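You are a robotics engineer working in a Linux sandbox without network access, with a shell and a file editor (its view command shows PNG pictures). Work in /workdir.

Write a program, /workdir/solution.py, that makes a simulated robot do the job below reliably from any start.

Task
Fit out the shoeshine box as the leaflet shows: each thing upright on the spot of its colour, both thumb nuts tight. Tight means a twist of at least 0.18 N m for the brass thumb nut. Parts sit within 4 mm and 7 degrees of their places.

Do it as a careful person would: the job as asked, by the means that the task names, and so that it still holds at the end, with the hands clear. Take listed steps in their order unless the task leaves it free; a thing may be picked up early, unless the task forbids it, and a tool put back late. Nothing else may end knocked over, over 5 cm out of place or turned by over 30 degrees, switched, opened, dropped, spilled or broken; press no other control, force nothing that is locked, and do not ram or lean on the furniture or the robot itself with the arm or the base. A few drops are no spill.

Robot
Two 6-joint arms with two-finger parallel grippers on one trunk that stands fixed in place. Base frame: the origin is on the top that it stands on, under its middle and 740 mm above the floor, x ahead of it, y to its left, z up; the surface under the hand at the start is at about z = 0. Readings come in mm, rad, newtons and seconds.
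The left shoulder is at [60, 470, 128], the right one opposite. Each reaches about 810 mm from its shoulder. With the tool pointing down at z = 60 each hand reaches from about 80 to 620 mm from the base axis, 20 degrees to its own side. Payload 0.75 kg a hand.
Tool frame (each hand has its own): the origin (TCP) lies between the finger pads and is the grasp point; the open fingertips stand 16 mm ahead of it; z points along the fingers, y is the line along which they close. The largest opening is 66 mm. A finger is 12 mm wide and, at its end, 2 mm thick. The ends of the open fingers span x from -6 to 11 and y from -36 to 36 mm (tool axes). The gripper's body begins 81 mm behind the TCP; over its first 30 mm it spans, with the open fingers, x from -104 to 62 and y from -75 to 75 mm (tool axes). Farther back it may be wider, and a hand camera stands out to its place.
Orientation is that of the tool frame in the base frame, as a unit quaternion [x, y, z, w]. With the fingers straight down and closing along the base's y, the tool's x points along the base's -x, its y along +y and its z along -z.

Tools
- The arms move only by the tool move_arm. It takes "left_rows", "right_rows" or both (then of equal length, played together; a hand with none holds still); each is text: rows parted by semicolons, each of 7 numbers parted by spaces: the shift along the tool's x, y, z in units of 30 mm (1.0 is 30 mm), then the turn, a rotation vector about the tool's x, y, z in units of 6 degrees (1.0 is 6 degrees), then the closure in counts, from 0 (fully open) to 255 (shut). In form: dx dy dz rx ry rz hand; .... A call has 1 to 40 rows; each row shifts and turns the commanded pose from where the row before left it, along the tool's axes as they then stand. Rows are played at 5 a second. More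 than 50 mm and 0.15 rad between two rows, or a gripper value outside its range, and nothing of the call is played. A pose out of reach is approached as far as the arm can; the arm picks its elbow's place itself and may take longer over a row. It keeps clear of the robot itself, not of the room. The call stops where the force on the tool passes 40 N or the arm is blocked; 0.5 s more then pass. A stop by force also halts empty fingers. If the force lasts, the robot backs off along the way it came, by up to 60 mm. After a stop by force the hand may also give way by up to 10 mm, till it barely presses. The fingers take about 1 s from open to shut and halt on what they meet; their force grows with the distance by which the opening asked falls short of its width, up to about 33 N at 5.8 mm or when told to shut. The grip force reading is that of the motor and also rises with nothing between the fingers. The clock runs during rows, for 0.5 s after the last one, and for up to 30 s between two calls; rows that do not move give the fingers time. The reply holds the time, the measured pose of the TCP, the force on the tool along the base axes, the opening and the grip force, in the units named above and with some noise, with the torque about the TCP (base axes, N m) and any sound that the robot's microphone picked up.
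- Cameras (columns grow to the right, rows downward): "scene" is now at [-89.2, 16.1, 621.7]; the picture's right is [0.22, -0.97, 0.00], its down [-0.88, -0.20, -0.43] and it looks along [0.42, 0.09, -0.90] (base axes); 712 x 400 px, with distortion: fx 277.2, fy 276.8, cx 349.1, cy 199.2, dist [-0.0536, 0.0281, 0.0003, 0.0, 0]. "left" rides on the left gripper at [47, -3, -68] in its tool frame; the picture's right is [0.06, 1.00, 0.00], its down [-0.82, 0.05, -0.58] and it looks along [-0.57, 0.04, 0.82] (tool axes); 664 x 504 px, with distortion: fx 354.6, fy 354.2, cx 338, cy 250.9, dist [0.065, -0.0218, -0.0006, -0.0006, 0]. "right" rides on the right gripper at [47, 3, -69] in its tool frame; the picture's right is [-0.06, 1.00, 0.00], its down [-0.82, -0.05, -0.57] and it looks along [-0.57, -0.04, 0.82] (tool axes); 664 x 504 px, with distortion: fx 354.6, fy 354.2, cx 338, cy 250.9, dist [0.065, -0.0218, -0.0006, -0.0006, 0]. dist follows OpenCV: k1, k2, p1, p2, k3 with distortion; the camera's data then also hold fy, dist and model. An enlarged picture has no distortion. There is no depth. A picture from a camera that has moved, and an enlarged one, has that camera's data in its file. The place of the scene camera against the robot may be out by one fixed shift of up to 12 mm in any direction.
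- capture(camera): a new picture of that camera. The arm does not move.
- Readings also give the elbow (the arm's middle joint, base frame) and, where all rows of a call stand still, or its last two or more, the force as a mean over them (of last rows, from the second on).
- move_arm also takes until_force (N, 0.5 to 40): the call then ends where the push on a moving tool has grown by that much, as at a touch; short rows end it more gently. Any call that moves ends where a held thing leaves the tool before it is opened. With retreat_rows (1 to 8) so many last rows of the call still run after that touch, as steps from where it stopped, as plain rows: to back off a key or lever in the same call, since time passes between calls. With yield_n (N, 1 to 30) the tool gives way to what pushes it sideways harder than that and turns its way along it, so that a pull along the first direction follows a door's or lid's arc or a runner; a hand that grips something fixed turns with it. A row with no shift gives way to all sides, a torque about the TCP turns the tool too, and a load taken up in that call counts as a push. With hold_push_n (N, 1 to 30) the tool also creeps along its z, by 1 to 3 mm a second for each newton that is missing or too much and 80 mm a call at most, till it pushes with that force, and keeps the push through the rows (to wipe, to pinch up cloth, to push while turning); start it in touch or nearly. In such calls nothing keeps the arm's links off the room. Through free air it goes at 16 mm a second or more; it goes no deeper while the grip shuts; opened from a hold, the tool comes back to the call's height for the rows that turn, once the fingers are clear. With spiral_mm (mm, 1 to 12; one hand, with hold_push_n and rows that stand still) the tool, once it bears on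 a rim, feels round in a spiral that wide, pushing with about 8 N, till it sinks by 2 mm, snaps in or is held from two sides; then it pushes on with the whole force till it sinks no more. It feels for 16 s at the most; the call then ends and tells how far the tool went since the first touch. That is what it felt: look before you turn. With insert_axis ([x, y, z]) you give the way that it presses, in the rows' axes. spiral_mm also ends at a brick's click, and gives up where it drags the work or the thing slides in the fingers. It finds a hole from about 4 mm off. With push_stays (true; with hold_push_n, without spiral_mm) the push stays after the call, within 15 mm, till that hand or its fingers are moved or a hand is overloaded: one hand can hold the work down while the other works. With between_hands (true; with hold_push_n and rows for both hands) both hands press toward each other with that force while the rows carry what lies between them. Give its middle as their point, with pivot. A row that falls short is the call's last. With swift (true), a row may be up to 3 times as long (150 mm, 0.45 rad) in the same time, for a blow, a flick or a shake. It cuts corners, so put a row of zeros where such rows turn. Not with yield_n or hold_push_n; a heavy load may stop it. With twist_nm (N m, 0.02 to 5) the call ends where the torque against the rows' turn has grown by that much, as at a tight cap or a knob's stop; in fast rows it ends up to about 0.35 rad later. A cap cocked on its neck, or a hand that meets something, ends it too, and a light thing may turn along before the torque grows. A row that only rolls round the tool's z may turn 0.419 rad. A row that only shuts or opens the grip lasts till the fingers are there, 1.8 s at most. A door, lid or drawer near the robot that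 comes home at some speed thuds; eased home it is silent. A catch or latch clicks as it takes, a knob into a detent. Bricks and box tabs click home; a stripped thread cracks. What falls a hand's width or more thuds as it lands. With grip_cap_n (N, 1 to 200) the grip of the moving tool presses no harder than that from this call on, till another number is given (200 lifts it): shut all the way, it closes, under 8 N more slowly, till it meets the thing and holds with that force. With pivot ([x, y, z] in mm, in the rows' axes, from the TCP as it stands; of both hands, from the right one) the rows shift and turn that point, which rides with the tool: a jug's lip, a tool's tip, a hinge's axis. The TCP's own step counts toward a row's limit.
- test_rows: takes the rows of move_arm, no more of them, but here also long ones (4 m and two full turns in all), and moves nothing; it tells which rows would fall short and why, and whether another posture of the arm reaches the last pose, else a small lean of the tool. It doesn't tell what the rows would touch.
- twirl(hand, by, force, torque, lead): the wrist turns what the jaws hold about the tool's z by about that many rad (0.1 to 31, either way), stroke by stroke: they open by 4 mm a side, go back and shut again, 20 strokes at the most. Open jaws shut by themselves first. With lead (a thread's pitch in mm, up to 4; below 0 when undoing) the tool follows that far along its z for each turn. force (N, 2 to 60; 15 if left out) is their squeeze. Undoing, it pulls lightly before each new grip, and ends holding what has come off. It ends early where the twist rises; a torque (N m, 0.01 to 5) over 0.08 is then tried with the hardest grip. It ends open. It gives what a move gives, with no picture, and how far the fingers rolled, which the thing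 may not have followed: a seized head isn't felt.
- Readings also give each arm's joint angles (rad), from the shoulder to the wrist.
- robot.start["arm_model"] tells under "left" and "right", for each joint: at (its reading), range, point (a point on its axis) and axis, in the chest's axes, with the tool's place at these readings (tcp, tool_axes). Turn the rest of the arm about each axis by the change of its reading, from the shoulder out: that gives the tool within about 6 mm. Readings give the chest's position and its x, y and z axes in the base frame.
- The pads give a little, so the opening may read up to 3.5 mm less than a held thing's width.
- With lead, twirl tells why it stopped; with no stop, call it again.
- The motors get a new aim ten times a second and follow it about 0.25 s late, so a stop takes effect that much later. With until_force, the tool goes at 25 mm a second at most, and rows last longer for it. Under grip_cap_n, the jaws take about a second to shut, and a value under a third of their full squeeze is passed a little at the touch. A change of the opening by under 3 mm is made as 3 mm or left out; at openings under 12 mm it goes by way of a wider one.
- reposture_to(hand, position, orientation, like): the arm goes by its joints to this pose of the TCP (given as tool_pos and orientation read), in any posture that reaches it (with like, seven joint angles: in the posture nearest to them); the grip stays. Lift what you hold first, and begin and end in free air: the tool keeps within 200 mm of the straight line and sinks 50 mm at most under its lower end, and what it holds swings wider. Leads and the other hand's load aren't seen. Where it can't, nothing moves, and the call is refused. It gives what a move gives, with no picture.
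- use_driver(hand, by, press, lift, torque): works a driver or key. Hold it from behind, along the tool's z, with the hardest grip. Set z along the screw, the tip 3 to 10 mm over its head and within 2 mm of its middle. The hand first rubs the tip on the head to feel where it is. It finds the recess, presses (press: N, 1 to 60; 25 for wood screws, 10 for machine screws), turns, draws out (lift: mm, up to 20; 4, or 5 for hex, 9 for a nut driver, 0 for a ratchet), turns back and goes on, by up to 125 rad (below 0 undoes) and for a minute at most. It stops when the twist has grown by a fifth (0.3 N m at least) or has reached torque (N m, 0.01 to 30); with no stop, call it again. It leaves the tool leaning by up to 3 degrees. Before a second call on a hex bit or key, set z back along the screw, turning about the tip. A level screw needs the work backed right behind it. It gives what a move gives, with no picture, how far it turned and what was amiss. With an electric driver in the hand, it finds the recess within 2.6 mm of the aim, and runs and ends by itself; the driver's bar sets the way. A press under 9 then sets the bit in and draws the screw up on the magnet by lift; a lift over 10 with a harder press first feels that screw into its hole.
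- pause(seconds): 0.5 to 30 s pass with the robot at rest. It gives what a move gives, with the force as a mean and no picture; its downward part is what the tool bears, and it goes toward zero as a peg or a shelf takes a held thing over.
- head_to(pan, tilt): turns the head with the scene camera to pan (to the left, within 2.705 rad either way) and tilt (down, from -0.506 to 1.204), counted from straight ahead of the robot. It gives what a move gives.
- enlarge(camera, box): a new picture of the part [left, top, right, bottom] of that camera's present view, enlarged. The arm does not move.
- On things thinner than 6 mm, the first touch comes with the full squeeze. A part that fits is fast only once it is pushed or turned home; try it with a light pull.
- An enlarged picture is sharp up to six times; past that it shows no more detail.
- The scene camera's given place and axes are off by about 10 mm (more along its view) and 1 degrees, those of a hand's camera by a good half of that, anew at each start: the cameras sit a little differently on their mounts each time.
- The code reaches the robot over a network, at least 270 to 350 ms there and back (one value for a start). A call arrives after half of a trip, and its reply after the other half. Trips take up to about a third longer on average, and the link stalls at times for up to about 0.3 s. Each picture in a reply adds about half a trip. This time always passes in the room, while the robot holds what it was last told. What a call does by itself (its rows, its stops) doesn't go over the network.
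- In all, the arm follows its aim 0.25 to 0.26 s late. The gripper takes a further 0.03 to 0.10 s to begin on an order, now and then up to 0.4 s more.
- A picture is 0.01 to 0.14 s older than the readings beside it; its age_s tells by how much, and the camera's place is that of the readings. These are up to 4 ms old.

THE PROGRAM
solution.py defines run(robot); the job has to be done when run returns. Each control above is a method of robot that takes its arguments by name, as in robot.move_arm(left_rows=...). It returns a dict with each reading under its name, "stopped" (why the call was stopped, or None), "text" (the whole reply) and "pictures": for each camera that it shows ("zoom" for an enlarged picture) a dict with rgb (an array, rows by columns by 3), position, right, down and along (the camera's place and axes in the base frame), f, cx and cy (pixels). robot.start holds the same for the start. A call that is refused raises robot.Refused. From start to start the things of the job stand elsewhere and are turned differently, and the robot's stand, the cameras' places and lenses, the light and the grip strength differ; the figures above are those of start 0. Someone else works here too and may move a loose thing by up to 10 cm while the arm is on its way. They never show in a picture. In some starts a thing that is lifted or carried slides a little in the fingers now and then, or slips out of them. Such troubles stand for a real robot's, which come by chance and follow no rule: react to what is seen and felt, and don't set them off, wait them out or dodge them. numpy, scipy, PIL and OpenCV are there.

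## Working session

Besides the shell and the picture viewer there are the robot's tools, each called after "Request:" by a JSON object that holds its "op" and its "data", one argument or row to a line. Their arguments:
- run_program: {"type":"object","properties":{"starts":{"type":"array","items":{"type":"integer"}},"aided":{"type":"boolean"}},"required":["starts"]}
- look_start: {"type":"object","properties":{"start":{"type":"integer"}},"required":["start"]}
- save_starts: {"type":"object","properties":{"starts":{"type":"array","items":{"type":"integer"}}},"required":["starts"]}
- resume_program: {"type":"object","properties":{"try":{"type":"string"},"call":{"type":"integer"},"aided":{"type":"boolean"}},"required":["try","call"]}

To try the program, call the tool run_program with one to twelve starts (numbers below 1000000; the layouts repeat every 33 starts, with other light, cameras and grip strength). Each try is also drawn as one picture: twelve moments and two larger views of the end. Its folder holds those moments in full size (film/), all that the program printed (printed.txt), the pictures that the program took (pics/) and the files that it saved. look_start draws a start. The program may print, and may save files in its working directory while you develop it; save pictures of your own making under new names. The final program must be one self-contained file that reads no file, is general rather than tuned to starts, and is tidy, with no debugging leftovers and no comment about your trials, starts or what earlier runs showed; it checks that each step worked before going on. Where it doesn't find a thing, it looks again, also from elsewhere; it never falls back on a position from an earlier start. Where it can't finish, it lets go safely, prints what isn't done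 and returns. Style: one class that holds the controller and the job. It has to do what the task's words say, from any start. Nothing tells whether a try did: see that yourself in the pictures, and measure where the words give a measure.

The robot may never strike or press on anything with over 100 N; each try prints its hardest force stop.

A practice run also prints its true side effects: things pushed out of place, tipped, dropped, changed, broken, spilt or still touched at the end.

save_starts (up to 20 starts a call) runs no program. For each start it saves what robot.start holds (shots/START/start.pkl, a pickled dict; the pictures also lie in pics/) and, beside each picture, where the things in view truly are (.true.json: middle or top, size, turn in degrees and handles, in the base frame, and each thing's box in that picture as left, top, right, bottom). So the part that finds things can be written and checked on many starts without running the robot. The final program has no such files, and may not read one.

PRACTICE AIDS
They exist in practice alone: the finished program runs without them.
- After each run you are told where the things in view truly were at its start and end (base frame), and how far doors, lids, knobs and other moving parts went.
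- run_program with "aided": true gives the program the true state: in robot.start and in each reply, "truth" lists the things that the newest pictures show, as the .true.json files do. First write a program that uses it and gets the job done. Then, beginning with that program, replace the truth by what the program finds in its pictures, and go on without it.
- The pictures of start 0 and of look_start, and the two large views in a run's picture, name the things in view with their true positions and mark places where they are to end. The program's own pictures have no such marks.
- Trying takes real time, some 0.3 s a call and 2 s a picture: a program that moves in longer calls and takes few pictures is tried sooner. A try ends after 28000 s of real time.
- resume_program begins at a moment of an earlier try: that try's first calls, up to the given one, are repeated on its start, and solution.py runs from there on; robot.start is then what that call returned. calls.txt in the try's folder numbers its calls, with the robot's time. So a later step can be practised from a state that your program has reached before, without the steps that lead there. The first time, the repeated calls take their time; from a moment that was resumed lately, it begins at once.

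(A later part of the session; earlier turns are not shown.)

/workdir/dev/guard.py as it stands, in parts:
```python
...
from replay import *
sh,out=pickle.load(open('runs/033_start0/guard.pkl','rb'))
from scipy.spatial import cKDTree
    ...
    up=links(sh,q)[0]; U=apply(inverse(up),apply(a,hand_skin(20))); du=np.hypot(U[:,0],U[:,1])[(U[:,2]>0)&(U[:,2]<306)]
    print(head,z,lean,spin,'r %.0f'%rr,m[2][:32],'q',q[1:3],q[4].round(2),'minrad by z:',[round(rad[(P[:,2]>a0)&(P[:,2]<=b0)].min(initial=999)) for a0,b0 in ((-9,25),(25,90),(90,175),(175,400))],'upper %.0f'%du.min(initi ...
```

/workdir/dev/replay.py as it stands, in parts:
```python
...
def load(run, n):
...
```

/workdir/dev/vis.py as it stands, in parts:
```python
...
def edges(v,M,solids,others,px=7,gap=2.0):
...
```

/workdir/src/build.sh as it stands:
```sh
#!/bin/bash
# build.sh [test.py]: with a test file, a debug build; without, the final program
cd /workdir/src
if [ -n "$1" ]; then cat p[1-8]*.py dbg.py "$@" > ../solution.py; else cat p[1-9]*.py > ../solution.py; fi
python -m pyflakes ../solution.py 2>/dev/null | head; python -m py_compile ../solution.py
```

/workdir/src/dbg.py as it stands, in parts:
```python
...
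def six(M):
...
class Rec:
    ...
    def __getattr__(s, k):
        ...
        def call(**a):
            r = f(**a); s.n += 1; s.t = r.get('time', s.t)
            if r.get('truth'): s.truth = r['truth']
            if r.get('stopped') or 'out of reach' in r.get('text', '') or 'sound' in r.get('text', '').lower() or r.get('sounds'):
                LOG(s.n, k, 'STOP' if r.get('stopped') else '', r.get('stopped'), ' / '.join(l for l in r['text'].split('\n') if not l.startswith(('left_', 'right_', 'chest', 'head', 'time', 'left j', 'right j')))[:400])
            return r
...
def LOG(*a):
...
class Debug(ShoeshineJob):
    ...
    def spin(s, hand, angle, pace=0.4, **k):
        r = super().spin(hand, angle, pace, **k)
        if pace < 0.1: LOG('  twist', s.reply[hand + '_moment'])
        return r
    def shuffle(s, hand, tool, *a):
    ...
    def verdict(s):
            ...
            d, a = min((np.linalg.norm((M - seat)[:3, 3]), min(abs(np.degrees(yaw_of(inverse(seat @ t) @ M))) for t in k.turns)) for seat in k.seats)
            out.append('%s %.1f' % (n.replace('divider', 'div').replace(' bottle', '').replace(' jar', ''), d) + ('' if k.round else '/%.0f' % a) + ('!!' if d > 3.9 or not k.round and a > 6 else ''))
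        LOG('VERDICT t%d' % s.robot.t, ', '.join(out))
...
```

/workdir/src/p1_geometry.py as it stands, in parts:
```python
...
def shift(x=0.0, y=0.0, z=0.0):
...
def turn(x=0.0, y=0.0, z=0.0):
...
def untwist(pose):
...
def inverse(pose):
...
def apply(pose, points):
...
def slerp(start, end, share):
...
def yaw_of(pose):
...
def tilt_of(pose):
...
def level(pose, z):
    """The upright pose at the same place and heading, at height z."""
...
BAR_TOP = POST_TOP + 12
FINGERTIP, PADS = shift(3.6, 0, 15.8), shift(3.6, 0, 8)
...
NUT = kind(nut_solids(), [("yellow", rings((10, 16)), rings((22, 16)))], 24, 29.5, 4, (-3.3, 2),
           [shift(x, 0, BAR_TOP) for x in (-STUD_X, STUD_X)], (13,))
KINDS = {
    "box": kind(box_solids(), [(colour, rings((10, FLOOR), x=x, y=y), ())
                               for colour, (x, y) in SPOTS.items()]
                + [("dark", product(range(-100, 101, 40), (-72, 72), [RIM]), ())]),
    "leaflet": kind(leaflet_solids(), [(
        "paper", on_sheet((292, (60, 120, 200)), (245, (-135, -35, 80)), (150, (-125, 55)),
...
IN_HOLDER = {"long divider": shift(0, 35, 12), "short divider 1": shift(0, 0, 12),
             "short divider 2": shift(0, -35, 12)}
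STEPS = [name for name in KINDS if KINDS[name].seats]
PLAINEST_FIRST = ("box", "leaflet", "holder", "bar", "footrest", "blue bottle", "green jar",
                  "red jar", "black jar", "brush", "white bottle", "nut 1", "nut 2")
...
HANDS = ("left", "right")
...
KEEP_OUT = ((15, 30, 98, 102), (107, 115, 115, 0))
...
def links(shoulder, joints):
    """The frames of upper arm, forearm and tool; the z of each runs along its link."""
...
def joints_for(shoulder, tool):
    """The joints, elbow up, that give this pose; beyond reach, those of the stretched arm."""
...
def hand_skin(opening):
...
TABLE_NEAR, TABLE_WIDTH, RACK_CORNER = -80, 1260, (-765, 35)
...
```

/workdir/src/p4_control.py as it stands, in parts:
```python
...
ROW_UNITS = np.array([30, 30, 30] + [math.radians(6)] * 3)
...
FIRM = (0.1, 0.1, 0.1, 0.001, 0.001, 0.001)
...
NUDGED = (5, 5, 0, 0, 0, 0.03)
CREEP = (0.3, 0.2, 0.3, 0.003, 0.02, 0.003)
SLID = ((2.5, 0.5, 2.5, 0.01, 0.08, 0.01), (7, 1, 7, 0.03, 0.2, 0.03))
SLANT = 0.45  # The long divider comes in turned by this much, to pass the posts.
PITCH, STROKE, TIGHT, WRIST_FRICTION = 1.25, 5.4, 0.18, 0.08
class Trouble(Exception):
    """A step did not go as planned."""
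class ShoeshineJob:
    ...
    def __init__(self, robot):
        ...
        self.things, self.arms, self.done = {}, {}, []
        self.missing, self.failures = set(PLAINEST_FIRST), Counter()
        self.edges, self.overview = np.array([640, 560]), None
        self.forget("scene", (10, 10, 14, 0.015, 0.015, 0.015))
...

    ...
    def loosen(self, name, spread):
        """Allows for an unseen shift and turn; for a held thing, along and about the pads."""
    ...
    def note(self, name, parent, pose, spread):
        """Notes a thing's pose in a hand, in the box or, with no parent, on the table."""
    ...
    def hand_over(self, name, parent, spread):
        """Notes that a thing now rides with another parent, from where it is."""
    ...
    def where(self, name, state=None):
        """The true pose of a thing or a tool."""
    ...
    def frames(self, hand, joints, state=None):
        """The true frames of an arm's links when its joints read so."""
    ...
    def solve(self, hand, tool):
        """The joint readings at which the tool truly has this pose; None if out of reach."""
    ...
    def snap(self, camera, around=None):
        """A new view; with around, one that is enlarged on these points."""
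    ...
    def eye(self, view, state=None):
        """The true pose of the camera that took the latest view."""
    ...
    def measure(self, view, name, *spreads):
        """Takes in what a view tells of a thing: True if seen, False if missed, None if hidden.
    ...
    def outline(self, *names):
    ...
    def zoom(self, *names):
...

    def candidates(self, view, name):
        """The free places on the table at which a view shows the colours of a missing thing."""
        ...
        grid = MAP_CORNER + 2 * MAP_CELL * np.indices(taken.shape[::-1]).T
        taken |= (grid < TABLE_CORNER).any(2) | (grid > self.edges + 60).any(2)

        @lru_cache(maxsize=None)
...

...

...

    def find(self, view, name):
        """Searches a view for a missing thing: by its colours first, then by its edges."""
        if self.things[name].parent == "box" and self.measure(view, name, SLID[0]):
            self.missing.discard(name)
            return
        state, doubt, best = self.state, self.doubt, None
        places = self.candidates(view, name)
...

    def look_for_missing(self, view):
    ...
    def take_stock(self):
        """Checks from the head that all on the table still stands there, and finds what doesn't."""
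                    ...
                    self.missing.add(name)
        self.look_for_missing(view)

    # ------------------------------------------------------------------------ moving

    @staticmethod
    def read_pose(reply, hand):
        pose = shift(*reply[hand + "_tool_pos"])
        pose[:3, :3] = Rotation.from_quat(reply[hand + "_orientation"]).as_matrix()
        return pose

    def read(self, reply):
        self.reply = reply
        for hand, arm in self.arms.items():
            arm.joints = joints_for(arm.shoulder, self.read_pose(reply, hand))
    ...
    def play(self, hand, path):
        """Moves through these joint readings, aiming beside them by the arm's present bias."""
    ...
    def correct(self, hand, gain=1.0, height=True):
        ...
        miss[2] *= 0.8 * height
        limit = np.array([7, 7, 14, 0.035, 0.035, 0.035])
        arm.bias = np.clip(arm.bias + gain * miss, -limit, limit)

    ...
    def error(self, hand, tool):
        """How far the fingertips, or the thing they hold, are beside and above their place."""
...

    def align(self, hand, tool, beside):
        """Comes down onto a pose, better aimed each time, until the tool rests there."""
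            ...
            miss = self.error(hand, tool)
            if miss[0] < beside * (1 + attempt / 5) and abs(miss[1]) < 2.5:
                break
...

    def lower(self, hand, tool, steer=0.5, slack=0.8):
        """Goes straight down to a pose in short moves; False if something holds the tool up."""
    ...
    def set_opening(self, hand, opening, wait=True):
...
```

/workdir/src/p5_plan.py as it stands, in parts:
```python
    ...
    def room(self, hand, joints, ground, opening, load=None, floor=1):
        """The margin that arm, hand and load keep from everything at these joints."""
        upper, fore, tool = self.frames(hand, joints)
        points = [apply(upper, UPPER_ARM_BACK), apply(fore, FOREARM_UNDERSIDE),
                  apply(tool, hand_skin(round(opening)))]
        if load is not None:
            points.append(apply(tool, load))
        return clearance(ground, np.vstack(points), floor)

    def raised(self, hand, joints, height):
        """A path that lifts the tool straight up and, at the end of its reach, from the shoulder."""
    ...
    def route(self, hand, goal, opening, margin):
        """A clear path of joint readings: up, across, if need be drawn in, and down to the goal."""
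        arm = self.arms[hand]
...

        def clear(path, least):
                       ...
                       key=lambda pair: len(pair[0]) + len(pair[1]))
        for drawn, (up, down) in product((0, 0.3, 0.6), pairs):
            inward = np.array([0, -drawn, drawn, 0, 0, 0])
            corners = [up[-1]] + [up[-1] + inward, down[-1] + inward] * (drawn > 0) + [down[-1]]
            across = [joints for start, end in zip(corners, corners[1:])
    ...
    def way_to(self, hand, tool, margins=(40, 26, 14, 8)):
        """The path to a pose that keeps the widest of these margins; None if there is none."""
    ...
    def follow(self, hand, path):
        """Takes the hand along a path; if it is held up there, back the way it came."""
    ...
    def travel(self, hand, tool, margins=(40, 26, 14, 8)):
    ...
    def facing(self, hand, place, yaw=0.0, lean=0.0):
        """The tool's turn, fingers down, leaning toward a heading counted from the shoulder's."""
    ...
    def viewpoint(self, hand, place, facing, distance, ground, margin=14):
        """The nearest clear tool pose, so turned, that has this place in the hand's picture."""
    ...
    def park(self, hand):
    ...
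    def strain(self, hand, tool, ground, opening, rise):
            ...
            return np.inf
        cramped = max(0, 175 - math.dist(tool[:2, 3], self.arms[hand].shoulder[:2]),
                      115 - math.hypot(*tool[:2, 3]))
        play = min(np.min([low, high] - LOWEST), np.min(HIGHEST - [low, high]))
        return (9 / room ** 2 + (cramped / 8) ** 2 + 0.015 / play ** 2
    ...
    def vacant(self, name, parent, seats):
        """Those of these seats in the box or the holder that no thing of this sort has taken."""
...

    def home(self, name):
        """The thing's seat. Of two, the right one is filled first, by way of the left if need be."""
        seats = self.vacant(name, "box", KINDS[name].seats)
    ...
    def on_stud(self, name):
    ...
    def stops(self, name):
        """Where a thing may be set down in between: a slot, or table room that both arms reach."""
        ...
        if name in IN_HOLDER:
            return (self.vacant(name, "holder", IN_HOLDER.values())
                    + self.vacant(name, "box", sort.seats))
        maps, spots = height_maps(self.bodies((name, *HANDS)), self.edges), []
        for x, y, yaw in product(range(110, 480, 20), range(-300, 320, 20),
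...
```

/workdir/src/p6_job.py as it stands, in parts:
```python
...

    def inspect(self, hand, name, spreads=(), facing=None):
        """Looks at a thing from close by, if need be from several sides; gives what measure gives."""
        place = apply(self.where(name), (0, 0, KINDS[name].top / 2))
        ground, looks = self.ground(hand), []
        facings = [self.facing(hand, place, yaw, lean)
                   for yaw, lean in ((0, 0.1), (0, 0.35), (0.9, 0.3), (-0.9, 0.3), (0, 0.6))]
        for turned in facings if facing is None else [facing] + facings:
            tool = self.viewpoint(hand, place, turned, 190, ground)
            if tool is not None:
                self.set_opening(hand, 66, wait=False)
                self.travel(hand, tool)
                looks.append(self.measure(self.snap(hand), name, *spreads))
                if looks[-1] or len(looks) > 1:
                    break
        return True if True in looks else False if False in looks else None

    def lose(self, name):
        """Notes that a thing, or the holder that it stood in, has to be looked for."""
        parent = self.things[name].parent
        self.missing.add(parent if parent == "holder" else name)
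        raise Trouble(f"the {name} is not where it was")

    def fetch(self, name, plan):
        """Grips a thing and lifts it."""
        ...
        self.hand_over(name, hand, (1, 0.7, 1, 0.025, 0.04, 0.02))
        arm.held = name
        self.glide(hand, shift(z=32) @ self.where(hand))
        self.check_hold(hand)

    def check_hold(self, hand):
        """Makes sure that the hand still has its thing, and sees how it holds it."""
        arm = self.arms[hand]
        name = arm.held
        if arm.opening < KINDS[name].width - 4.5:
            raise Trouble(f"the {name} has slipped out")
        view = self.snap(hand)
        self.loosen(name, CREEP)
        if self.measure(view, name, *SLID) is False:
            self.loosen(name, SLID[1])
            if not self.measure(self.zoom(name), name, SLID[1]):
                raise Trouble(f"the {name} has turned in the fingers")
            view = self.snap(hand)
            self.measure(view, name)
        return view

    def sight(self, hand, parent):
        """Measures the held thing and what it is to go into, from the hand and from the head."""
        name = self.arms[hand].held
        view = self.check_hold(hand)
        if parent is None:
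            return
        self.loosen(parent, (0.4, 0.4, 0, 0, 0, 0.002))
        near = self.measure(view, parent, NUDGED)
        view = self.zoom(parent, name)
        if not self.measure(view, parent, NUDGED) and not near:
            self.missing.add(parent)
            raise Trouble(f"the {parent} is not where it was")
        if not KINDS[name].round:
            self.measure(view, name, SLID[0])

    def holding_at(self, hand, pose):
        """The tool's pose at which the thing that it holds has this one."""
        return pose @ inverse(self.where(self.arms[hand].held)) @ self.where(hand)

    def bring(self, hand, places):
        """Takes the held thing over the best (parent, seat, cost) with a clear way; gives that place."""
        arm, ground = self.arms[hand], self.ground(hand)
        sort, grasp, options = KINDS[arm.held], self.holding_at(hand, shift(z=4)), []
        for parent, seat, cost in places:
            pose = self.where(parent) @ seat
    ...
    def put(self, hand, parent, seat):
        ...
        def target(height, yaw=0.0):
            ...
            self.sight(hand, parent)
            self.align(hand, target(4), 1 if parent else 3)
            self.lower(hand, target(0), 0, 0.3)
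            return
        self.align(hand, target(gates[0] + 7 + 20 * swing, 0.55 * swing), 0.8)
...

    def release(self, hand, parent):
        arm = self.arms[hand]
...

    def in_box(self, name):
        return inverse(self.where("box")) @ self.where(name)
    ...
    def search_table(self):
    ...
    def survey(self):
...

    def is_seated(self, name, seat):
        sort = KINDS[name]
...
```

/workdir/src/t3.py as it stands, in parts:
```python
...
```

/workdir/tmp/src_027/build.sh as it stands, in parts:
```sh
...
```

```bash
cd /workdir; cp -r src tmp/src_032; python - <<'E'
def sub(p, pairs):
    s=open(p).read()
    for a,b in pairs:
        assert s.count(a)==1,(p,a,s.count(a)); s=s.replace(a,b)
    open(p,'w').write(s)
sub('src/p4_control.py',[
('''SLANT = 0.45''','''TURNED = (12, 1, 12, 0.03, 0.5, 0.03)
UPSET = ((4, 4, 0, 0, 0, 0.02), (4, 4, 8, 0.08, 0.08, 0.02))
SLANT = 0.45'''),
('''        self.missing, self.failures = set(PLAINEST_FIRST), Counter()
''','''        self.missing, self.handled, self.failures = set(PLAINEST_FIRST), set(), Counter()
'''),
('''        taken |= (grid < TABLE_CORNER).any(2) | (grid > self.edges + 60).any(2)
''','''        taken |= ((grid < (TABLE_NEAR, self.edges[1] - TABLE_WIDTH)) | (grid > self.edges + 60)).any(2)
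'''),
('''        if self.things[name].parent == "box" and self.measure(view, name, SLID[0]):
            self.missing.discard(name)
            return
        state''','''        if name in self.handled and self.find_in_seats(view, name):
            return
        state'''),
('''    def find(self, view, name):
''','''    def find_in_seats(self, view, name):
        """Searches the seats and slots in which a thing may have come to stand."""
        for parent, seat in self.berths(name):
            self.note(name, parent, seat, UPSET[1])
            close = self.zoom(name) if view.camera == "scene" else view
            fit = self.fit(close, name)
            if fit and fit.merit > 0.72 and len(fit.edges.found) > 30:
                self.missing.discard(name)
                return self.measure(close, name)
        return False

    def find(self, view, name):
'''),
('''        self.look_for_missing(view)

    # ------------------------------------------------------------------------ moving
''','''        self.look_for_missing(view)

    def review(self):
        """Checks from the head that the things done are still in their seats."""
        view = self.zoom("box")
        self.measure(view, "box", NUDGED)
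        for name in list(self.done):
            fit = self.fit(view, name)
            if fit and fit.merit < 0.6 and self.measure(view, name, *UPSET) and not self.is_seated(name):
                self.done.remove(name)

    # ------------------------------------------------------------------------ moving
'''),
("np.array([7, 7, 14, 0.035","np.array([7, 7, 22, 0.035"),
("def align(self, hand, tool, beside):","def align(self, hand, tool, beside, above=2.5):"),
("if miss[0] < beside * (1 + attempt / 5) and abs(miss[1]) < 2.5:","if max(miss[0] / beside, abs(miss[1]) / above) < 1 + attempt / 5:"),
])
sub('src/p5_plan.py',[
('''        upper, fore, tool = self.frames(hand, joints)
        points =''','''        upper, fore, tool = self.frames(hand, joints)
        shoulder = self.arms[hand].shoulder
        if math.dist(tool[:2, 3], shoulder[:2]) < 280:
            x, y, z = apply(links(shoulder * (0, 0, 1), joints)[2], hand_skin(round(opening))).T
            if (np.hypot(x, y) < np.interp(z, *KEEP_OUT)).any():
                return 0
        points ='''),
("up, across, if need be drawn in, and down to the goal.","up, across, if need be drawn in or out, and down."),
("product((0, 0.3, 0.6), pairs)","product((0, 0.3, -0.3, 0.6), pairs)"),
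("* (drawn > 0) +","* (drawn != 0) +"),
('''        cramped = max(0, 175 - math.dist(tool[:2, 3], self.arms[hand].shoulder[:2]),
                      115 - math.hypot(*tool[:2, 3]))
''','''        cramped = max(0, (175 - math.dist(tool[:2, 3], self.arms[hand].shoulder[:2])) / 3,
                      115 - math.hypot(*tool[:2, 3]))
'''),
('''    def home(self, name):
''','''    def berths(self, name):
        """The free seats in the box and, for a divider, the free slots in the holder."""
        slots = self.vacant(name, "holder", IN_HOLDER.values()) if name in IN_HOLDER else []
        return [place for place in slots + self.vacant(name, "box", KINDS[name].seats)
                if place[0] not in self.missing]

    def home(self, name):
'''),
('''            return (self.vacant(name, "holder", IN_HOLDER.values())
                    + self.vacant(name, "box", sort.seats))
''','''            return self.berths(name)
'''),
])
s=open('src/p6_job.py').read()
def between(s,a,b,new):
    i=s.index(a); k=s.index(b,i) if b else len(s); return s[:i]+new+s[k:]
s=between(s,'    def inspect(','    def lose(','''    def inspect(self, hand, name, spreads=(), facing=None):
        """Looks at a thing from close by, if need be from a second side; gives what measure gives."""
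        place, parent = apply(self.where(name), (0, 0, KINDS[name].top / 2)), self.things[name].parent
        ground, looks = self.ground(hand), []
        facings = [self.facing(hand, place, yaw, lean) for yaw, lean
                   in ((0, 0.1), (0, 0.35), (0.9, 0.3), (-0.9, 0.3), (0, -0.25), (0, 0.6))]
        self.set_opening(hand, 66, wait=False)
        for turned in facings if facing is None else [facing] + facings:
            tool = self.viewpoint(hand, place, turned, 190, ground)
            path = tool is not None and self.way_to(hand, tool)
            if path:
                self.follow(hand, path)
                view = self.snap(hand)
                if parent:
                    self.loosen(parent, (0.4, 0.4, 0, 0, 0, 0.002))
                    self.measure(view, parent, NUDGED)
                looks.append(self.measure(view, name, *spreads))
                if looks[-1] or len(looks) > 1:
                    break
        return True if True in looks else False if False in looks else None

''')
s=s.replace('''        arm.held = name
        self.glide''','''        arm.held = name
        self.handled.add(name)
        self.glide''')
s=between(s,'    def check_hold(','    def holding_at(','''    def check_hold(self, hand):
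        """Makes sure that the hand still has its thing, and sees how it holds it."""
        arm = self.arms[hand]
        name = arm.held
        if arm.opening < KINDS[name].width - 4.5:
            raise Trouble(f"the {name} has slipped out")
        view = self.snap(hand)
        before = self.where(name)
        self.loosen(name, CREEP)
        if (self.measure(view, name, *SLID) is False
                or tilt_of(inverse(before) @ self.where(name)) > 0.14):
            raise Trouble(f"the {name} has turned in the fingers")
        return view

    def present(self, hand):
        """Holds a thing up to the head camera, side on, to see how it lies in the fingers."""
        name = self.arms[hand].held
        place = np.array([290, math.copysign(150, self.arms[hand].shoulder[1]), 310])
        x, y, _ = place - self.overview.pose[:3, 3]
        for side in (1, -1):
            path = self.way_to(hand, shift(*place) @ turn(z=math.atan2(y, x) + side * np.pi / 2)
                               @ turn(y=np.pi))
            if path:
                self.follow(hand, path)
                reach = np.linalg.norm(self.outline(name) - place, axis=1).max()
                view = self.snap("scene", place + 1.2 * reach * np.vstack([np.eye(3), -np.eye(3)]))
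                self.measure(view, hand + " fingers")
                self.loosen(name, SLID[0])
                if self.measure(view, name, SLID[1], TURNED):
                    self.measure(self.snap(hand), name)
                    return

    def sight(self, hand, parent):
        """Measures the held thing and what it is to go into, from the hand and from the head."""
        name = self.arms[hand].held
        view = self.check_hold(hand)
        if parent is None:
            return
        self.loosen(parent, (0.4, 0.4, 0, 0, 0, 0.002))
        near = self.measure(view, parent, NUDGED)
        view = self.zoom(parent, name)
        if not self.measure(view, parent, NUDGED) and not near:
            self.missing.add(parent)
            raise Trouble(f"the {parent} is not where it was")
        if not KINDS[name].round and self.measure(view, name, *SLID) is False:
            raise Trouble(f"the {name} has turned in the fingers")

''')
s=s.replace('''            self.align(hand, target(4), 1 if parent else 3)
            self.lower(hand, target(0), 0, 0.3)
''','''            self.align(hand, target(1.7), 1 if parent else 3, 1.3)
            self.lower(hand, target(0), 0, 3)
''')
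s=between(s,'    def release(','    def in_box(','''    def release(self, hand, parent, seat):
        """Lets go of a thing, which is taken to come to rest upright, and lifts the hand clear."""
        arm = self.arms[hand]
        name, arm.held = arm.held, None
        sort = KINDS[name]
        rest = level(inverse(self.where(parent)) @ self.where(name), seat[2, 3])
        self.note(name, parent, rest, (1.5, 1.5, 0.2, 0.003, 0.003, 0.015))
        self.set_opening(hand, sort.width + 8)
        self.play(hand, self.raised(hand, arm.joints, sort.top - sort.tip + 20)[1:])

    def regrip(self, hand, name):
        """Opens, turns the wrist far back and takes a nut on its stud afresh."""
        self.set_opening(hand, 44)
        self.spin(hand, -STROKE / 2 - self.arms[hand].joints[5])
        self.loosen("box", (1, 1, 0, 0, 0, 0.005))
        self.loosen(name, (0, 0, 1, 0, 0, 0))
        view = self.snap(hand)
        self.measure(view, "box", NUDGED)
        seen = self.measure(view, name, (0, 0, 4, 0, 0, 0))
        tool = (shift(*apply(self.where(name), (0, 0, 6 + FINGERTIP[2, 3])))
                @ turn(z=yaw_of(self.where(hand) @ turn(y=np.pi))) @ turn(y=np.pi))
        beside, above = self.error(hand, tool)
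        if not seen or beside > 9 and above < 12:
            raise Trouble(f"the {name} is not between the fingers")
        self.align(hand, tool, 1.5)
        self.set_opening(hand, 0)
        if abs(self.arms[hand].opening - NUT.width + 1) > 5:
            raise Trouble(f"the fingers missed the {name}")
        self.play(hand, [self.reach(hand, shift(z=-1.5) @ tool)])

    def bears_twist(self, hand):
        """Turns on little by little; True as soon as the nut steadily bears the twist asked for."""
        twists = [0.0]
        while len(twists) < 24 and min(twists[-2:]) < TIGHT + WRIST_FRICTION:
            self.spin(hand, 0.06 if twists[-1] < TIGHT + WRIST_FRICTION else 0.01)
            twists.append(self.robot.pause(seconds=0.5)[hand + "_moment"][2])
        return min(twists[-2:]) >= TIGHT + WRIST_FRICTION

    def tighten(self, hand, name, seat):
        """Runs a nut down its stud stroke by stroke, slowly at the end, until it is tight."""
        arm = self.arms[hand]
        arm.held = None
        height = self.in_box(name)[2, 3] - BAR_TOP
        self.note(name, "box", shift(z=height) @ seat, (0.3, 0.3, 1.5, 0.005, 0.005, 0.001))
        stopped = tight = False
        for _ in range(16):
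            self.regrip(hand, name)
            height, start = self.in_box(name)[2, 3] - BAR_TOP, arm.joints[5]
            if stopped:
                tight, stopped = self.bears_twist(hand), False
                if tight:
                    break
            else:
                stopped = not self.spin(hand, STROKE / 2 - start, 0.4 if height > 3 else 0.14,
                                        twist_nm=0.15)
            self.things[name].pose[2, 3] -= PITCH * (arm.joints[5] - start) / (2 * np.pi)
        self.set_opening(hand, 44)
        self.play(hand, self.raised(hand, arm.joints, 35)[1:])
        if not tight or height > 2.5:
            raise Trouble(f"the {name} does not get tight")

''')
s=between(s,'    def is_seated(',None,'''    def is_seated(self, name):
        sort = KINDS[name]
        for seat, spin in product(sort.seats, sort.turns):
            miss = inverse(seat @ spin) @ self.in_box(name)
            if (math.hypot(*apply(miss, (0, 0, sort.top / 2))[:2]) < 2.8
                    and np.abs(apply(miss, sort.skin) - sort.skin)[:, 2].max() < 3.5
                    and (sort.round or abs(yaw_of(miss)) < 0.09)):
                return True
        return False

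    def carry(self, plan):
        """Brings a thing to its seat or to a stop; True if it is then seen to sit in its seat."""
        name, hand, (parent, seat, _) = plan.name, plan.hand, plan.places[0]
        self.park(HANDS[hand == "left"])
        if self.on_stud(name):
            self.set_opening(hand, 44, wait=False)
            self.travel(hand, shift(z=30) @ self.where(name) @ plan.grasp)
        else:
            self.fetch(name, plan)
            parent, seat = self.bring(hand, plan.places)
            self.put(hand, parent, seat)
        if KINDS[name] is NUT and plan.direct:
            self.tighten(hand, name, seat)
        else:
            self.release(hand, parent, seat)
        if self.inspect(hand, name, UPSET) is False:
            self.lose(name)
        if parent and not KINDS[name].round:
            view = self.zoom(parent, name)
            self.measure(view, parent, NUDGED)
            self.measure(view, name, *UPSET)
        return plan.direct and self.is_seated(name)

    def set_aside(self, hand):
        """Sets the held thing down at a stop, where it came from or, failing those, straight below."""
        arm = self.arms[hand]
        name = arm.held
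        self.play(hand, self.raised(hand, arm.joints, 40)[1:])
        self.take_stock()
        for attempt in range(3):
            with suppress(Trouble):
                self.present(hand)
                places = [arm.origin] if attempt == 1 else self.stops(name) + [arm.origin]
                parent, seat = self.bring(hand, [(*place, 0) for place in places])
                self.put(hand, parent, seat)
                self.release(hand, parent, seat)
                return
        with suppress(Trouble):
            self.lower(hand, shift(z=-self.outline(name)[:, 2].min()) @ self.where(hand))
        self.release(hand, None, np.eye(4))
        self.missing.add(name)

    def recover(self):
        """After trouble: sets down what a hand still holds and takes both hands out of the way."""
        for hand, arm in self.arms.items():
            if arm.held and arm.opening < KINDS[arm.held].width - 4.5:
                self.hand_over(arm.held, None, FIRM)
                self.missing.add(arm.held)
                arm.held = None
            if arm.held:
                self.set_aside(hand)
            elif arm.closure:
                self.set_opening(hand, min(66, arm.opening + 6))
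                self.play(hand, self.raised(hand, arm.joints, 60)[1:])
                self.set_opening(hand, 66)
        for hand in HANDS:
            self.park(hand)

    def to_do(self):
        return [name for name in STEPS if name not in self.done]

    def take_step(self):
        """Makes one attempt at the next step of the leaflet."""
        if self.to_do()[0] == "bar":
            self.recover()
        self.take_stock()
        if self.done and "bar" not in self.done and "box" not in self.missing:
            self.review()
        names = [name for name in self.to_do() if KINDS[name] is KINDS[self.to_do()[0]]]
        if self.missing & {"box", *names, *(self.things[name].parent for name in names)}:
            self.recover()
            self.search_table()
        plans = [self.plan(name) for name in names
                 if not self.missing & {"box", name, self.things[name].parent}]
        if not plans:
            raise Trouble(f"the {names[0]} is not to be found")
        plan = min(plans, key=lambda plan: plan.cost)
        if plan.cost == np.inf:
            raise Trouble(f"no hand can bring the {plan.name} to its place")
        self.failures[plan.name, plan.hand, plan.way] += 1
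        if self.carry(plan):
            self.done.append(plan.name)

    def run(self):
        attempts, surveyed = Counter(), False
        while self.to_do() and attempts[self.to_do()[0]] < 10:
            attempts[self.to_do()[0]] += 1
            try:
                if not surveyed:
                    self.survey()
                    surveyed = True
                self.take_step()
            except (Trouble, self.robot.Refused) as trouble:
                print("Setback:", trouble)
                with suppress(Trouble, self.robot.Refused):
                    self.recover()
        with suppress(Trouble, self.robot.Refused):
            self.recover()
        print("Not done: " + ", ".join(self.to_do()) if self.to_do() else "The box is fitted out.")
''')
open('src/p6_job.py','w').write(s)
sub('src/dbg.py',[
('''        if pace < 0.1: LOG('  twist', s.reply[hand + '_moment'])
''','''        if abs(angle) < 0.1: LOG('  twist %.2f lag %.3f opening %.1f' % (s.reply[hand + '_moment'][2], joints_for(s.arms[hand].shoulder, s.arms[hand].aim)[5] - s.arms[hand].joints[5], s.arms[hand].opening), 'q6 %.2f' % s.arms[hand].joints[5])
'''),
('''            if r.get('truth'): s.truth = r['truth']
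''','''            if r.get('truth'): s.truth = r['truth']
            if k == 'pause': LOG('      pause', r['left_moment'][2], r['right_moment'][2])
'''),
('''('' if k.round else '/%.0f' % a) + ('!!' ''','''('(%.1f %.1f %.1f)' % tuple((M - k.seats[0])[:3, 3]) if k.round and k is not NUT else '' if k.round else '/%.0f' % a) + ('!!' '''),
('''    def candidates(s''','''    def present(s, hand): LOG('PRESENT', s.robot.n); super().present(hand)
    def review(s):
        before = set(s.done); super().review()
        if before - set(s.done): LOG('REVOKED', before - set(s.done))
    def set_aside(s, hand): LOG('SET ASIDE', s.robot.n); super().set_aside(hand)
    def candidates(s'''),
])
E
cat > src/t7.py <<'E'
def run(robot):
    import cProfile, pstats
    j = Debug(robot); j.done = STEPS[:STEPS.index('bar')]; j.review = lambda: None
    p = cProfile.Profile(time.process_time); p.runcall(j.run); j.verdict()
    with open('prof.txt', 'w') as f: pstats.Stats(p, stream=f).sort_stats('cumtime').print_stats(45)
E
src/build.sh t3.py; cat > dev/d1.py <<'E'
import sys; sys.path.insert(0,'/workdir/dev')
from replay import *
for run,n,name in (('032_start14',669,'nut 1'),('032_start31',117,'short divider 2'),('032_start1',193,'short divider 2')):
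    j,v=load(run,n); j.failures.clear(); p=j.plan(name); print(run,p.hand,p.cost,p.direct,six(p.grasp),six(j.where(name)))
    tool=j.where(name)@p.grasp; print(j.solve(p.hand,tool), [j.way_to(p.hand,shift(z=KINDS[name].top-KINDS[name].tip+22)@tool,(m,)) is not None for m in (14,8,4)])
E
python dev/d1.py
```

```text
032_start14 right 6.116105444130441 False [12.1 0.0 18.8 | -0.0 -154.2 -0.0] [176.3 -453.0 0.0 | -0.0 -0.0 -0.0]
[ 0.12  0.08  2.38 -0.03  1.1   0.08] [True, True, True]
032_start31 left 3.891684093332488 True [46.6 -0.0 41.0 | -174.2 0.0 45.4] [172.3 411.7 12.0 | -0.1 -0.1 -101.8]
[-1.14 -0.02  2.34  0.21  1.24 -2.69] [True, True, True]
032_start1 left 2.043831191790487 True [-38.4 0.0 38.8 | 0.0 180.0 0.0] [190.3 279.9 12.0 | -0.0 -0.0 -59.6]
[-0.95 -0.17  2.38  0.02  0.96  0.12] [False, True, True]
```

```bash
cd /workdir; cat > dev/d1.py <<'E'
import sys; sys.path.insert(0,'/workdir/dev')
from replay import *
j,v=load('032_start31',119); name='short divider 2'; j.failures.clear(); p=j.plan(name); hand='left'; sh=j.arms[hand].shoulder
tool=j.where(name)@p.grasp; print(six(p.grasp), j.arms[hand].joints)
path=j.way_to(hand,shift(z=43)@tool,(14,8,4))
for q in path+[j.solve(hand,shift(z=h)@tool) for h in (29,15,0)]:
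    a=links(sh,q)[2]; P=apply(a,hand_skin(17))-np.r_[sh[:2],0]; rad=np.hypot(P[:,0],P[:,1])
    print(q,'r %.0f z %.0f'%(math.dist(a[:2,3],sh[:2]),a[2,3]),'true r %.0f'%math.dist(j.frames(hand,q)[2][:2,3],sh[:2]),[round(rad[(P[:,2]>a0)&(P[:,2]<=b0)].min(initial=999)) for a0,b0 in ((-9,25),(25,90),(90,100),(100,120),(120,175),(175,400))])
E
python dev/d1.py; grep -n "" runs/032_start31/calls.txt | sed -n '120,124p' | cut -c1-400
```

```text
[46.6 -0.0 41.0 | -174.2 0.0 45.4] [-1.21 -0.06  2.15  0.17  1.46 -2.69]
[-1.21 -0.06  2.15  0.17  1.46 -2.69] r 168 z 102 true r 174 [999, 155, 154, 151, 147, 110]
[-1.19 -0.09  2.16  0.17  1.48 -2.67] r 161 z 108 true r 167 [999, 167, 147, 144, 140, 105]
[-1.17 -0.13  2.18  0.18  1.5  -2.65] r 153 z 113 true r 160 [999, 999, 140, 138, 132, 101]
[-1.15 -0.16  2.19  0.19  1.53 -2.62] r 146 z 118 true r 153 [999, 999, 152, 131, 124, 96]
[-1.14 -0.2   2.2   0.19  1.55 -2.6 ] r 139 z 122 true r 146 [999, 999, 999, 125, 116, 93]
[-1.14 -0.2   2.2   0.19  1.55 -2.6 ] r 139 z 122 true r 146 [999, 999, 999, 125, 116, 93]
[-1.14 -0.17  2.24  0.19  1.49 -2.62] r 139 z 107 true r 146 [999, 133, 125, 121, 116, 92]
[-1.14 -0.14  2.27  0.2   1.43 -2.64] r 139 z 93 true r 146 [999, 124, 123, 120, 116, 92]
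[-1.14 -0.11  2.29  0.2   1.37 -2.65] r 139 z 79 true r 146 [999, 121, 120, 116, 99, 91]
[-1.14 -0.07  2.32  0.2   1.31 -2.67] r 139 z 65 true r 146 [999, 120, 118, 116, 100, 91]
[-1.14 -0.02  2.34  0.21  1.24 -2.69] r 139 z 50 true r 146 [999, 116, 118, 117, 99, 90]
120:120 287.9 s move_arm
121:121 289.7 s move_arm
122:122 291.2 s move_arm
123:123 292.8 s move_arm
124:124 294.4 s move_arm
```

```bash
cd /workdir; cat > src/t9.py <<'E'
def run(robot):
    j = Debug(robot); hand = 'left'; arm = j.arms[hand]; out = []
    j.park(hand); j.set_opening(hand, 20)
    for head in (0.6, -0.6, -0.9, -1.14, -1.4):
      for z in (20, 50, 120, 190):
        for lean, spin in ((-0.5, 0), (-0.5, -2.0), (0, 0), (0, 1.5), (0.3, 0)):
            def at(r): return shift(*arm.shoulder[:2]) @ turn(z=head) @ shift(r, 0, z) @ turn(y=np.pi - lean) @ turn(z=spin)
            now = arm.aim; first = at(336)
            aims = [slerp(now, first, k / 3) for k in (1, 2, 3)] + [at(r) for r in range(328, 39, -8)]
            rows = []
            for a in aims:
                rows.append(' '.join('%.4f' % v for v in untwist(inverse(now) @ a) / ROW_UNITS) + ' %d' % arm.closure); now = a
            r = robot.test_rows(left_rows=';'.join(rows))
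            out.append((head, z, lean, spin, aims, {k: v for k, v in r.items() if k != 'pictures'}))
    pickle.dump((arm.shoulder, out), open('guard.pkl', 'wb'))
E
src/build.sh t9.py
```

```text
(no output)
```

Request:
{"op": "run_program", "data": {
  "starts": [31]
}}

```text
start 31: the program ran to its end; ended at 41 s after 102 calls; force stops 0; side effects: none; picture: runs/034_start31/film.png
truly, at the start (base frame, mm): shoeshine box middle [306.0, 72.0, 74.0], turned -88.0 degrees; long divider middle [249.0, 393.0, 34.0], turned -102.0 degrees; short divider middle [181.0, 408.0, 34.0], turned -102.0 degrees; short divider middle [215.0, 401.0, 34.0], turned -102.0 degrees; blue cleaner bottle middle [278.0, -104.0, 48.0], turned -92.0 degrees; white whitener bottle middle [131.0, -82.0, 48.0], turned 53.0 degrees; yellow dauber brush middle [346.0, -414.0, 39.0], turned -171.0 degrees; black cream jar middle [364.0, -167.0, 28.0], turned -18.0 degrees; red cream jar middle [276.0, -208.0, 28.0], turned 109.0 degrees; green cream jar middle [119.0, -323.0, 28.0], turned 147.0 degrees; bridge bar middle [95.0, 202.0, 12.0], turned -80.0 degrees; green footrest middle [487.0, 370.0, 11.0], turned -70.0 degrees; brass thumb nut middle [199.0, -101.0, 8.0], turned 88.0 degrees; brass thumb nut middle [170.0, 62.0, 8.0], turned -71.0 degrees; leaflet middle [524.0, 7.0, 133.0], turned -86.0 degrees; wooden divider holder middle [215.0, 401.0, 13.0], turned -102.0 degrees
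truly, at the end (base frame, mm): shoeshine box middle [306.0, 72.0, 74.0], turned -88.0 degrees; long divider middle [249.0, 393.0, 34.0], turned -102.0 degrees; short divider middle [181.0, 408.0, 34.0], turned -102.0 degrees; short divider middle [215.0, 401.0, 34.0], turned -102.0 degrees; blue cleaner bottle middle [278.0, -104.0, 48.0], turned -92.0 degrees; white whitener bottle middle [131.0, -82.0, 48.0], turned 53.0 degrees; yellow dauber brush middle [346.0, -414.0, 39.0], turned -171.0 degrees; black cream jar middle [364.0, -167.0, 28.0], turned -18.0 degrees; red cream jar middle [276.0, -208.0, 28.0], turned 109.0 degrees; green cream jar middle [119.0, -323.0, 28.0], turned 147.0 degrees; bridge bar middle [95.0, 202.0, 12.0], turned -80.0 degrees; green footrest middle [487.0, 370.0, 11.0], turned -70.0 degrees; brass thumb nut middle [199.0, -101.0, 8.0], turned 88.0 degrees; brass thumb nut middle [170.0, 62.0, 8.0], turned -71.0 degrees; wooden divider holder middle [215.0, 401.0, 13.0], turned -102.0 degrees; leaflet middle [524.0, 7.0, 133.0], turned -86.0 degrees
```

```bash
cd /workdir; sed -i "s#runs/033_start0#runs/034_start31#; s#,'q',q\[1:3\],q\[4\].round(2),#,'xy',a[:2,3].round(),#" dev/guard.py; python dev/guard.py | sed "s/the arm would meet the robot's b/G/"
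```

```text
0.6 20 -0.5 0 r 123 G xy [162. 539.] minrad by z: [108, 112, 103, 172] upper 106
0.6 20 -0.5 -2.0 r 136 G xy [172. 547.] minrad by z: [119, 118, 100, 170] upper 99
0.6 20 0 0 r 143 G xy [178. 551.] minrad by z: [130, 117, 81, 111] upper 115
0.6 20 0 1.5 r 156 G xy [189. 558.] minrad by z: [136, 119, 80, 124] upper 126
0.6 20 0.3 0 r 201 G xy [226. 583.] minrad by z: [185, 115, 113, 105] upper 123
0.6 50 -0.5 0 r 132 G xy [169. 545.] minrad by z: [999, 117, 112, 164] upper 111
0.6 50 -0.5 -2.0 r 136 G xy [172. 547.] minrad by z: [999, 119, 100, 111] upper 98
0.6 50 0 0 r 134 G xy [171. 546.] minrad by z: [999, 114, 72, 102] upper 113
0.6 50 0 1.5 r 152 G xy [185. 556.] minrad by z: [999, 117, 76, 120] upper 80
0.6 50 0.3 0 r 152 G xy [185. 556.] minrad by z: [999, 116, 64, 56] upper 96
0.6 120 -0.5 0 r 75 G xy [122. 512.] minrad by z: [999, 999, 61, 55] upper 78
0.6 120 -0.5 -2.0 r 76 G xy [123. 513.] minrad by z: [999, 999, 58, 40] upper 63
0.6 120 0 0 r 74 G xy [121. 512.] minrad by z: [999, 999, 51, 12] upper 55
0.6 120 0 1.5 r 77 G xy [124. 513.] minrad by z: [999, 999, 40, 1] upper 58
0.6 120 0.3 0 r 70 G xy [118. 510.] minrad by z: [999, 999, 4, 3] upper 35
0.6 190 -0.5 0 every row is in reach
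0.6 190 -0.5 -2.0 every row is in reach
0.6 190 0 0 every row is in reach
0.6 190 0 1.5 every row is in reach
0.6 190 0.3 0 r 61 the arm can't take that pose fro xy [110. 504.] minrad by z: [999, 999, 58, 0] upper 88
-0.6 20 -0.5 0 r 120 G xy [159. 402.] minrad by z: [105, 109, 100, 169] upper 104
-0.6 20 -0.5 -2.0 r 133 G xy [170. 395.] minrad by z: [116, 115, 97, 168] upper 96
-0.6 20 0 0 r 141 G xy [176. 390.] minrad by z: [128, 115, 79, 109] upper 113
-0.6 20 0 1.5 r 153 G xy [186. 384.] minrad by z: [133, 116, 77, 121] upper 124
-0.6 20 0.3 0 r 197 G xy [223. 359.] minrad by z: [181, 111, 109, 101] upper 120
-0.6 50 -0.5 0 r 129 G xy [166. 397.] minrad by z: [999, 114, 109, 161] upper 108
-0.6 50 -0.5 -2.0 r 133 G xy [170. 395.] minrad by z: [999, 116, 97, 108] upper 96
-0.6 50 0 0 r 131 G xy [168. 396.] minrad by z: [999, 111, 69, 99] upper 110
-0.6 50 0 1.5 r 148 G xy [182. 386.] minrad by z: [999, 113, 72, 116] upper 77
-0.6 50 0.3 0 r 144 G xy [179. 389.] minrad by z: [999, 109, 56, 48] upper 89
-0.6 120 -0.5 0 r 73 G xy [120. 429.] minrad by z: [999, 999, 59, 53] upper 76
-0.6 120 -0.5 -2.0 r 74 G xy [121. 428.] minrad by z: [999, 999, 56, 38] upper 61
-0.6 120 0 0 r 72 G xy [119. 429.] minrad by z: [999, 999, 49, 10] upper 54
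-0.6 120 0 1.5 r 75 G xy [122. 428.] minrad by z: [999, 999, 38, 1] upper 57
-0.6 120 0.3 0 r 68 G xy [116. 432.] minrad by z: [999, 999, 4, 3] upper 34
-0.6 190 -0.5 0 every row is in reach
-0.6 190 -0.5 -2.0 every row is in reach
-0.6 190 0 0 every row is in reach
-0.6 190 0 1.5 every row is in reach
-0.6 190 0.3 0 r 63 the arm can't take that pose fro xy [112. 434.] minrad by z: [999, 999, 60, 2] upper 88
-0.9 20 -0.5 0 r 120 G xy [135. 376.] minrad by z: [105, 109, 100, 169] upper 104
-0.9 20 -0.5 -2.0 r 131 G xy [141. 367.] minrad by z: [114, 113, 95, 166] upper 94
-0.9 20 0 0 r 141 G xy [148. 360.] minrad by z: [128, 115, 79, 109] upper 113
-0.9 20 0 1.5 r 153 G xy [155. 350.] minrad by z: [133, 116, 77, 121] upper 124
-0.9 20 0.3 0 r 195 G xy [181. 317.] minrad by z: [179, 109, 107, 99] upper 119
-0.9 50 -0.5 0 r 128 G xy [140. 370.] minrad by z: [999, 113, 108, 160] upper 107
-0.9 50 -0.5 -2.0 r 131 G xy [141. 367.] minrad by z: [999, 114, 95, 106] upper 94
-0.9 50 0 0 r 131 G xy [141. 367.] minrad by z: [999, 111, 69, 99] upper 110
-0.9 50 0 1.5 r 148 G xy [152. 354.] minrad by z: [999, 113, 72, 116] upper 77
-0.9 50 0.3 0 r 144 G xy [150. 357.] minrad by z: [999, 109, 56, 48] upper 89
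-0.9 120 -0.5 0 r 74 G xy [106. 412.] minrad by z: [999, 999, 60, 54] upper 77
-0.9 120 -0.5 -2.0 r 74 G xy [106. 412.] minrad by z: [999, 999, 56, 38] upper 61
-0.9 120 0 0 r 72 G xy [105. 414.] minrad by z: [999, 999, 49, 10] upper 54
-0.9 120 0 1.5 r 75 G xy [107. 411.] minrad by z: [999, 999, 38, 1] upper 57
-0.9 120 0.3 0 r 68 G xy [102. 417.] minrad by z: [999, 999, 4, 3] upper 34
-0.9 190 -0.5 0 every row is in reach
-0.9 190 -0.5 -2.0 every row is in reach
-0.9 190 0 0 every row is in reach
-0.9 190 0 1.5 every row is in reach
-0.9 190 0.3 0 every row is in reach
-1.14 20 -0.5 0 r 116 G xy [108. 365.] minrad by z: [101, 105, 96, 165] upper 101
-1.14 20 -0.5 -2.0 r 125 G xy [112. 356.] minrad by z: [108, 107, 89, 160] upper 88
-1.14 20 0 0 r 137 G xy [117. 346.] minrad by z: [124, 112, 75, 105] upper 111
-1.14 20 0 1.5 r 149 G xy [122. 335.] minrad by z: [129, 112, 73, 117] upper 120
-1.14 20 0.3 0 r 189 G xy [139. 298.] minrad by z: [173, 103, 101, 93] upper 115
-1.14 50 -0.5 0 r 123 G xy [111. 358.] minrad by z: [999, 108, 103, 155] upper 102
-1.14 50 -0.5 -2.0 r 124 G xy [112. 357.] minrad by z: [999, 107, 88, 99] upper 88
-1.14 50 0 0 r 127 G xy [113. 355.] minrad by z: [999, 107, 65, 95] upper 106
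-1.14 50 0 1.5 r 144 G xy [120. 339.] minrad by z: [999, 109, 68, 112] upper 73
-1.14 50 0.3 0 r 141 G xy [119. 342.] minrad by z: [999, 106, 53, 45] upper 87
-1.14 120 -0.5 0 r 74 G xy [ 91. 403.] minrad by z: [999, 999, 60, 54] upper 77
-1.14 120 -0.5 -2.0 r 75 G xy [ 91. 402.] minrad by z: [999, 999, 57, 39] upper 62
-1.14 120 0 0 r 73 G xy [ 90. 404.] minrad by z: [999, 999, 50, 11] upper 54
-1.14 120 0 1.5 r 75 G xy [ 91. 402.] minrad by z: [999, 999, 38, 1] upper 57
-1.14 120 0.3 0 r 68 G xy [ 88. 408.] minrad by z: [999, 999, 4, 3] upper 34
-1.14 190 -0.5 0 every row is in reach
-1.14 190 -0.5 -2.0 every row is in reach
-1.14 190 0 0 every row is in reach
-1.14 190 0 1.5 every row is in reach
-1.14 190 0.3 0 every row is in reach
-1.4 20 -0.5 0 r 113 G xy [ 79. 359.] minrad by z: [98, 102, 93, 162] upper 98
-1.4 20 -0.5 -2.0 r 118 G xy [ 80. 354.] minrad by z: [101, 100, 82, 153] upper 82
-1.4 20 0 0 r 134 G xy [ 83. 338.] minrad by z: [121, 109, 72, 102] upper 109
-1.4 20 0 1.5 r 143 G xy [ 84. 329.] minrad by z: [123, 106, 67, 111] upper 114
-1.4 20 0.3 0 r 188 G xy [ 92. 285.] minrad by z: [172, 102, 100, 92] upper 114
-1.4 50 -0.5 0 r 119 G xy [ 80. 353.] minrad by z: [999, 104, 99, 151] upper 99
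-1.4 50 -0.5 -2.0 r 120 G xy [ 80. 352.] minrad by z: [999, 103, 84, 95] upper 84
-1.4 50 0 0 r 126 G xy [ 81. 346.] minrad by z: [999, 106, 64, 94] upper 106
-1.4 50 0 1.5 r 140 G xy [ 84. 332.] minrad by z: [999, 105, 64, 108] upper 68
-1.4 50 0.3 0 r 145 G xy [ 85. 327.] minrad by z: [999, 110, 57, 49] upper 90
-1.4 120 -0.5 0 r 74 G xy [ 73. 397.] minrad by z: [999, 999, 60, 54] upper 77
-1.4 120 -0.5 -2.0 r 75 G xy [ 73. 396.] minrad by z: [999, 999, 57, 39] upper 62
-1.4 120 0 0 r 73 G xy [ 72. 398.] minrad by z: [999, 999, 50, 11] upper 54
-1.4 120 0 1.5 r 76 G xy [ 73. 395.] minrad by z: [999, 999, 39, 1] upper 57
-1.4 120 0.3 0 r 66 G xy [ 71. 405.] minrad by z: [999, 999, 4, 2] upper 34
-1.4 190 -0.5 0 every row is in reach
-1.4 190 -0.5 -2.0 every row is in reach
-1.4 190 0 0 every row is in reach
-1.4 190 0 1.5 every row is in reach
-1.4 190 0.3 0 every row is in reach
```

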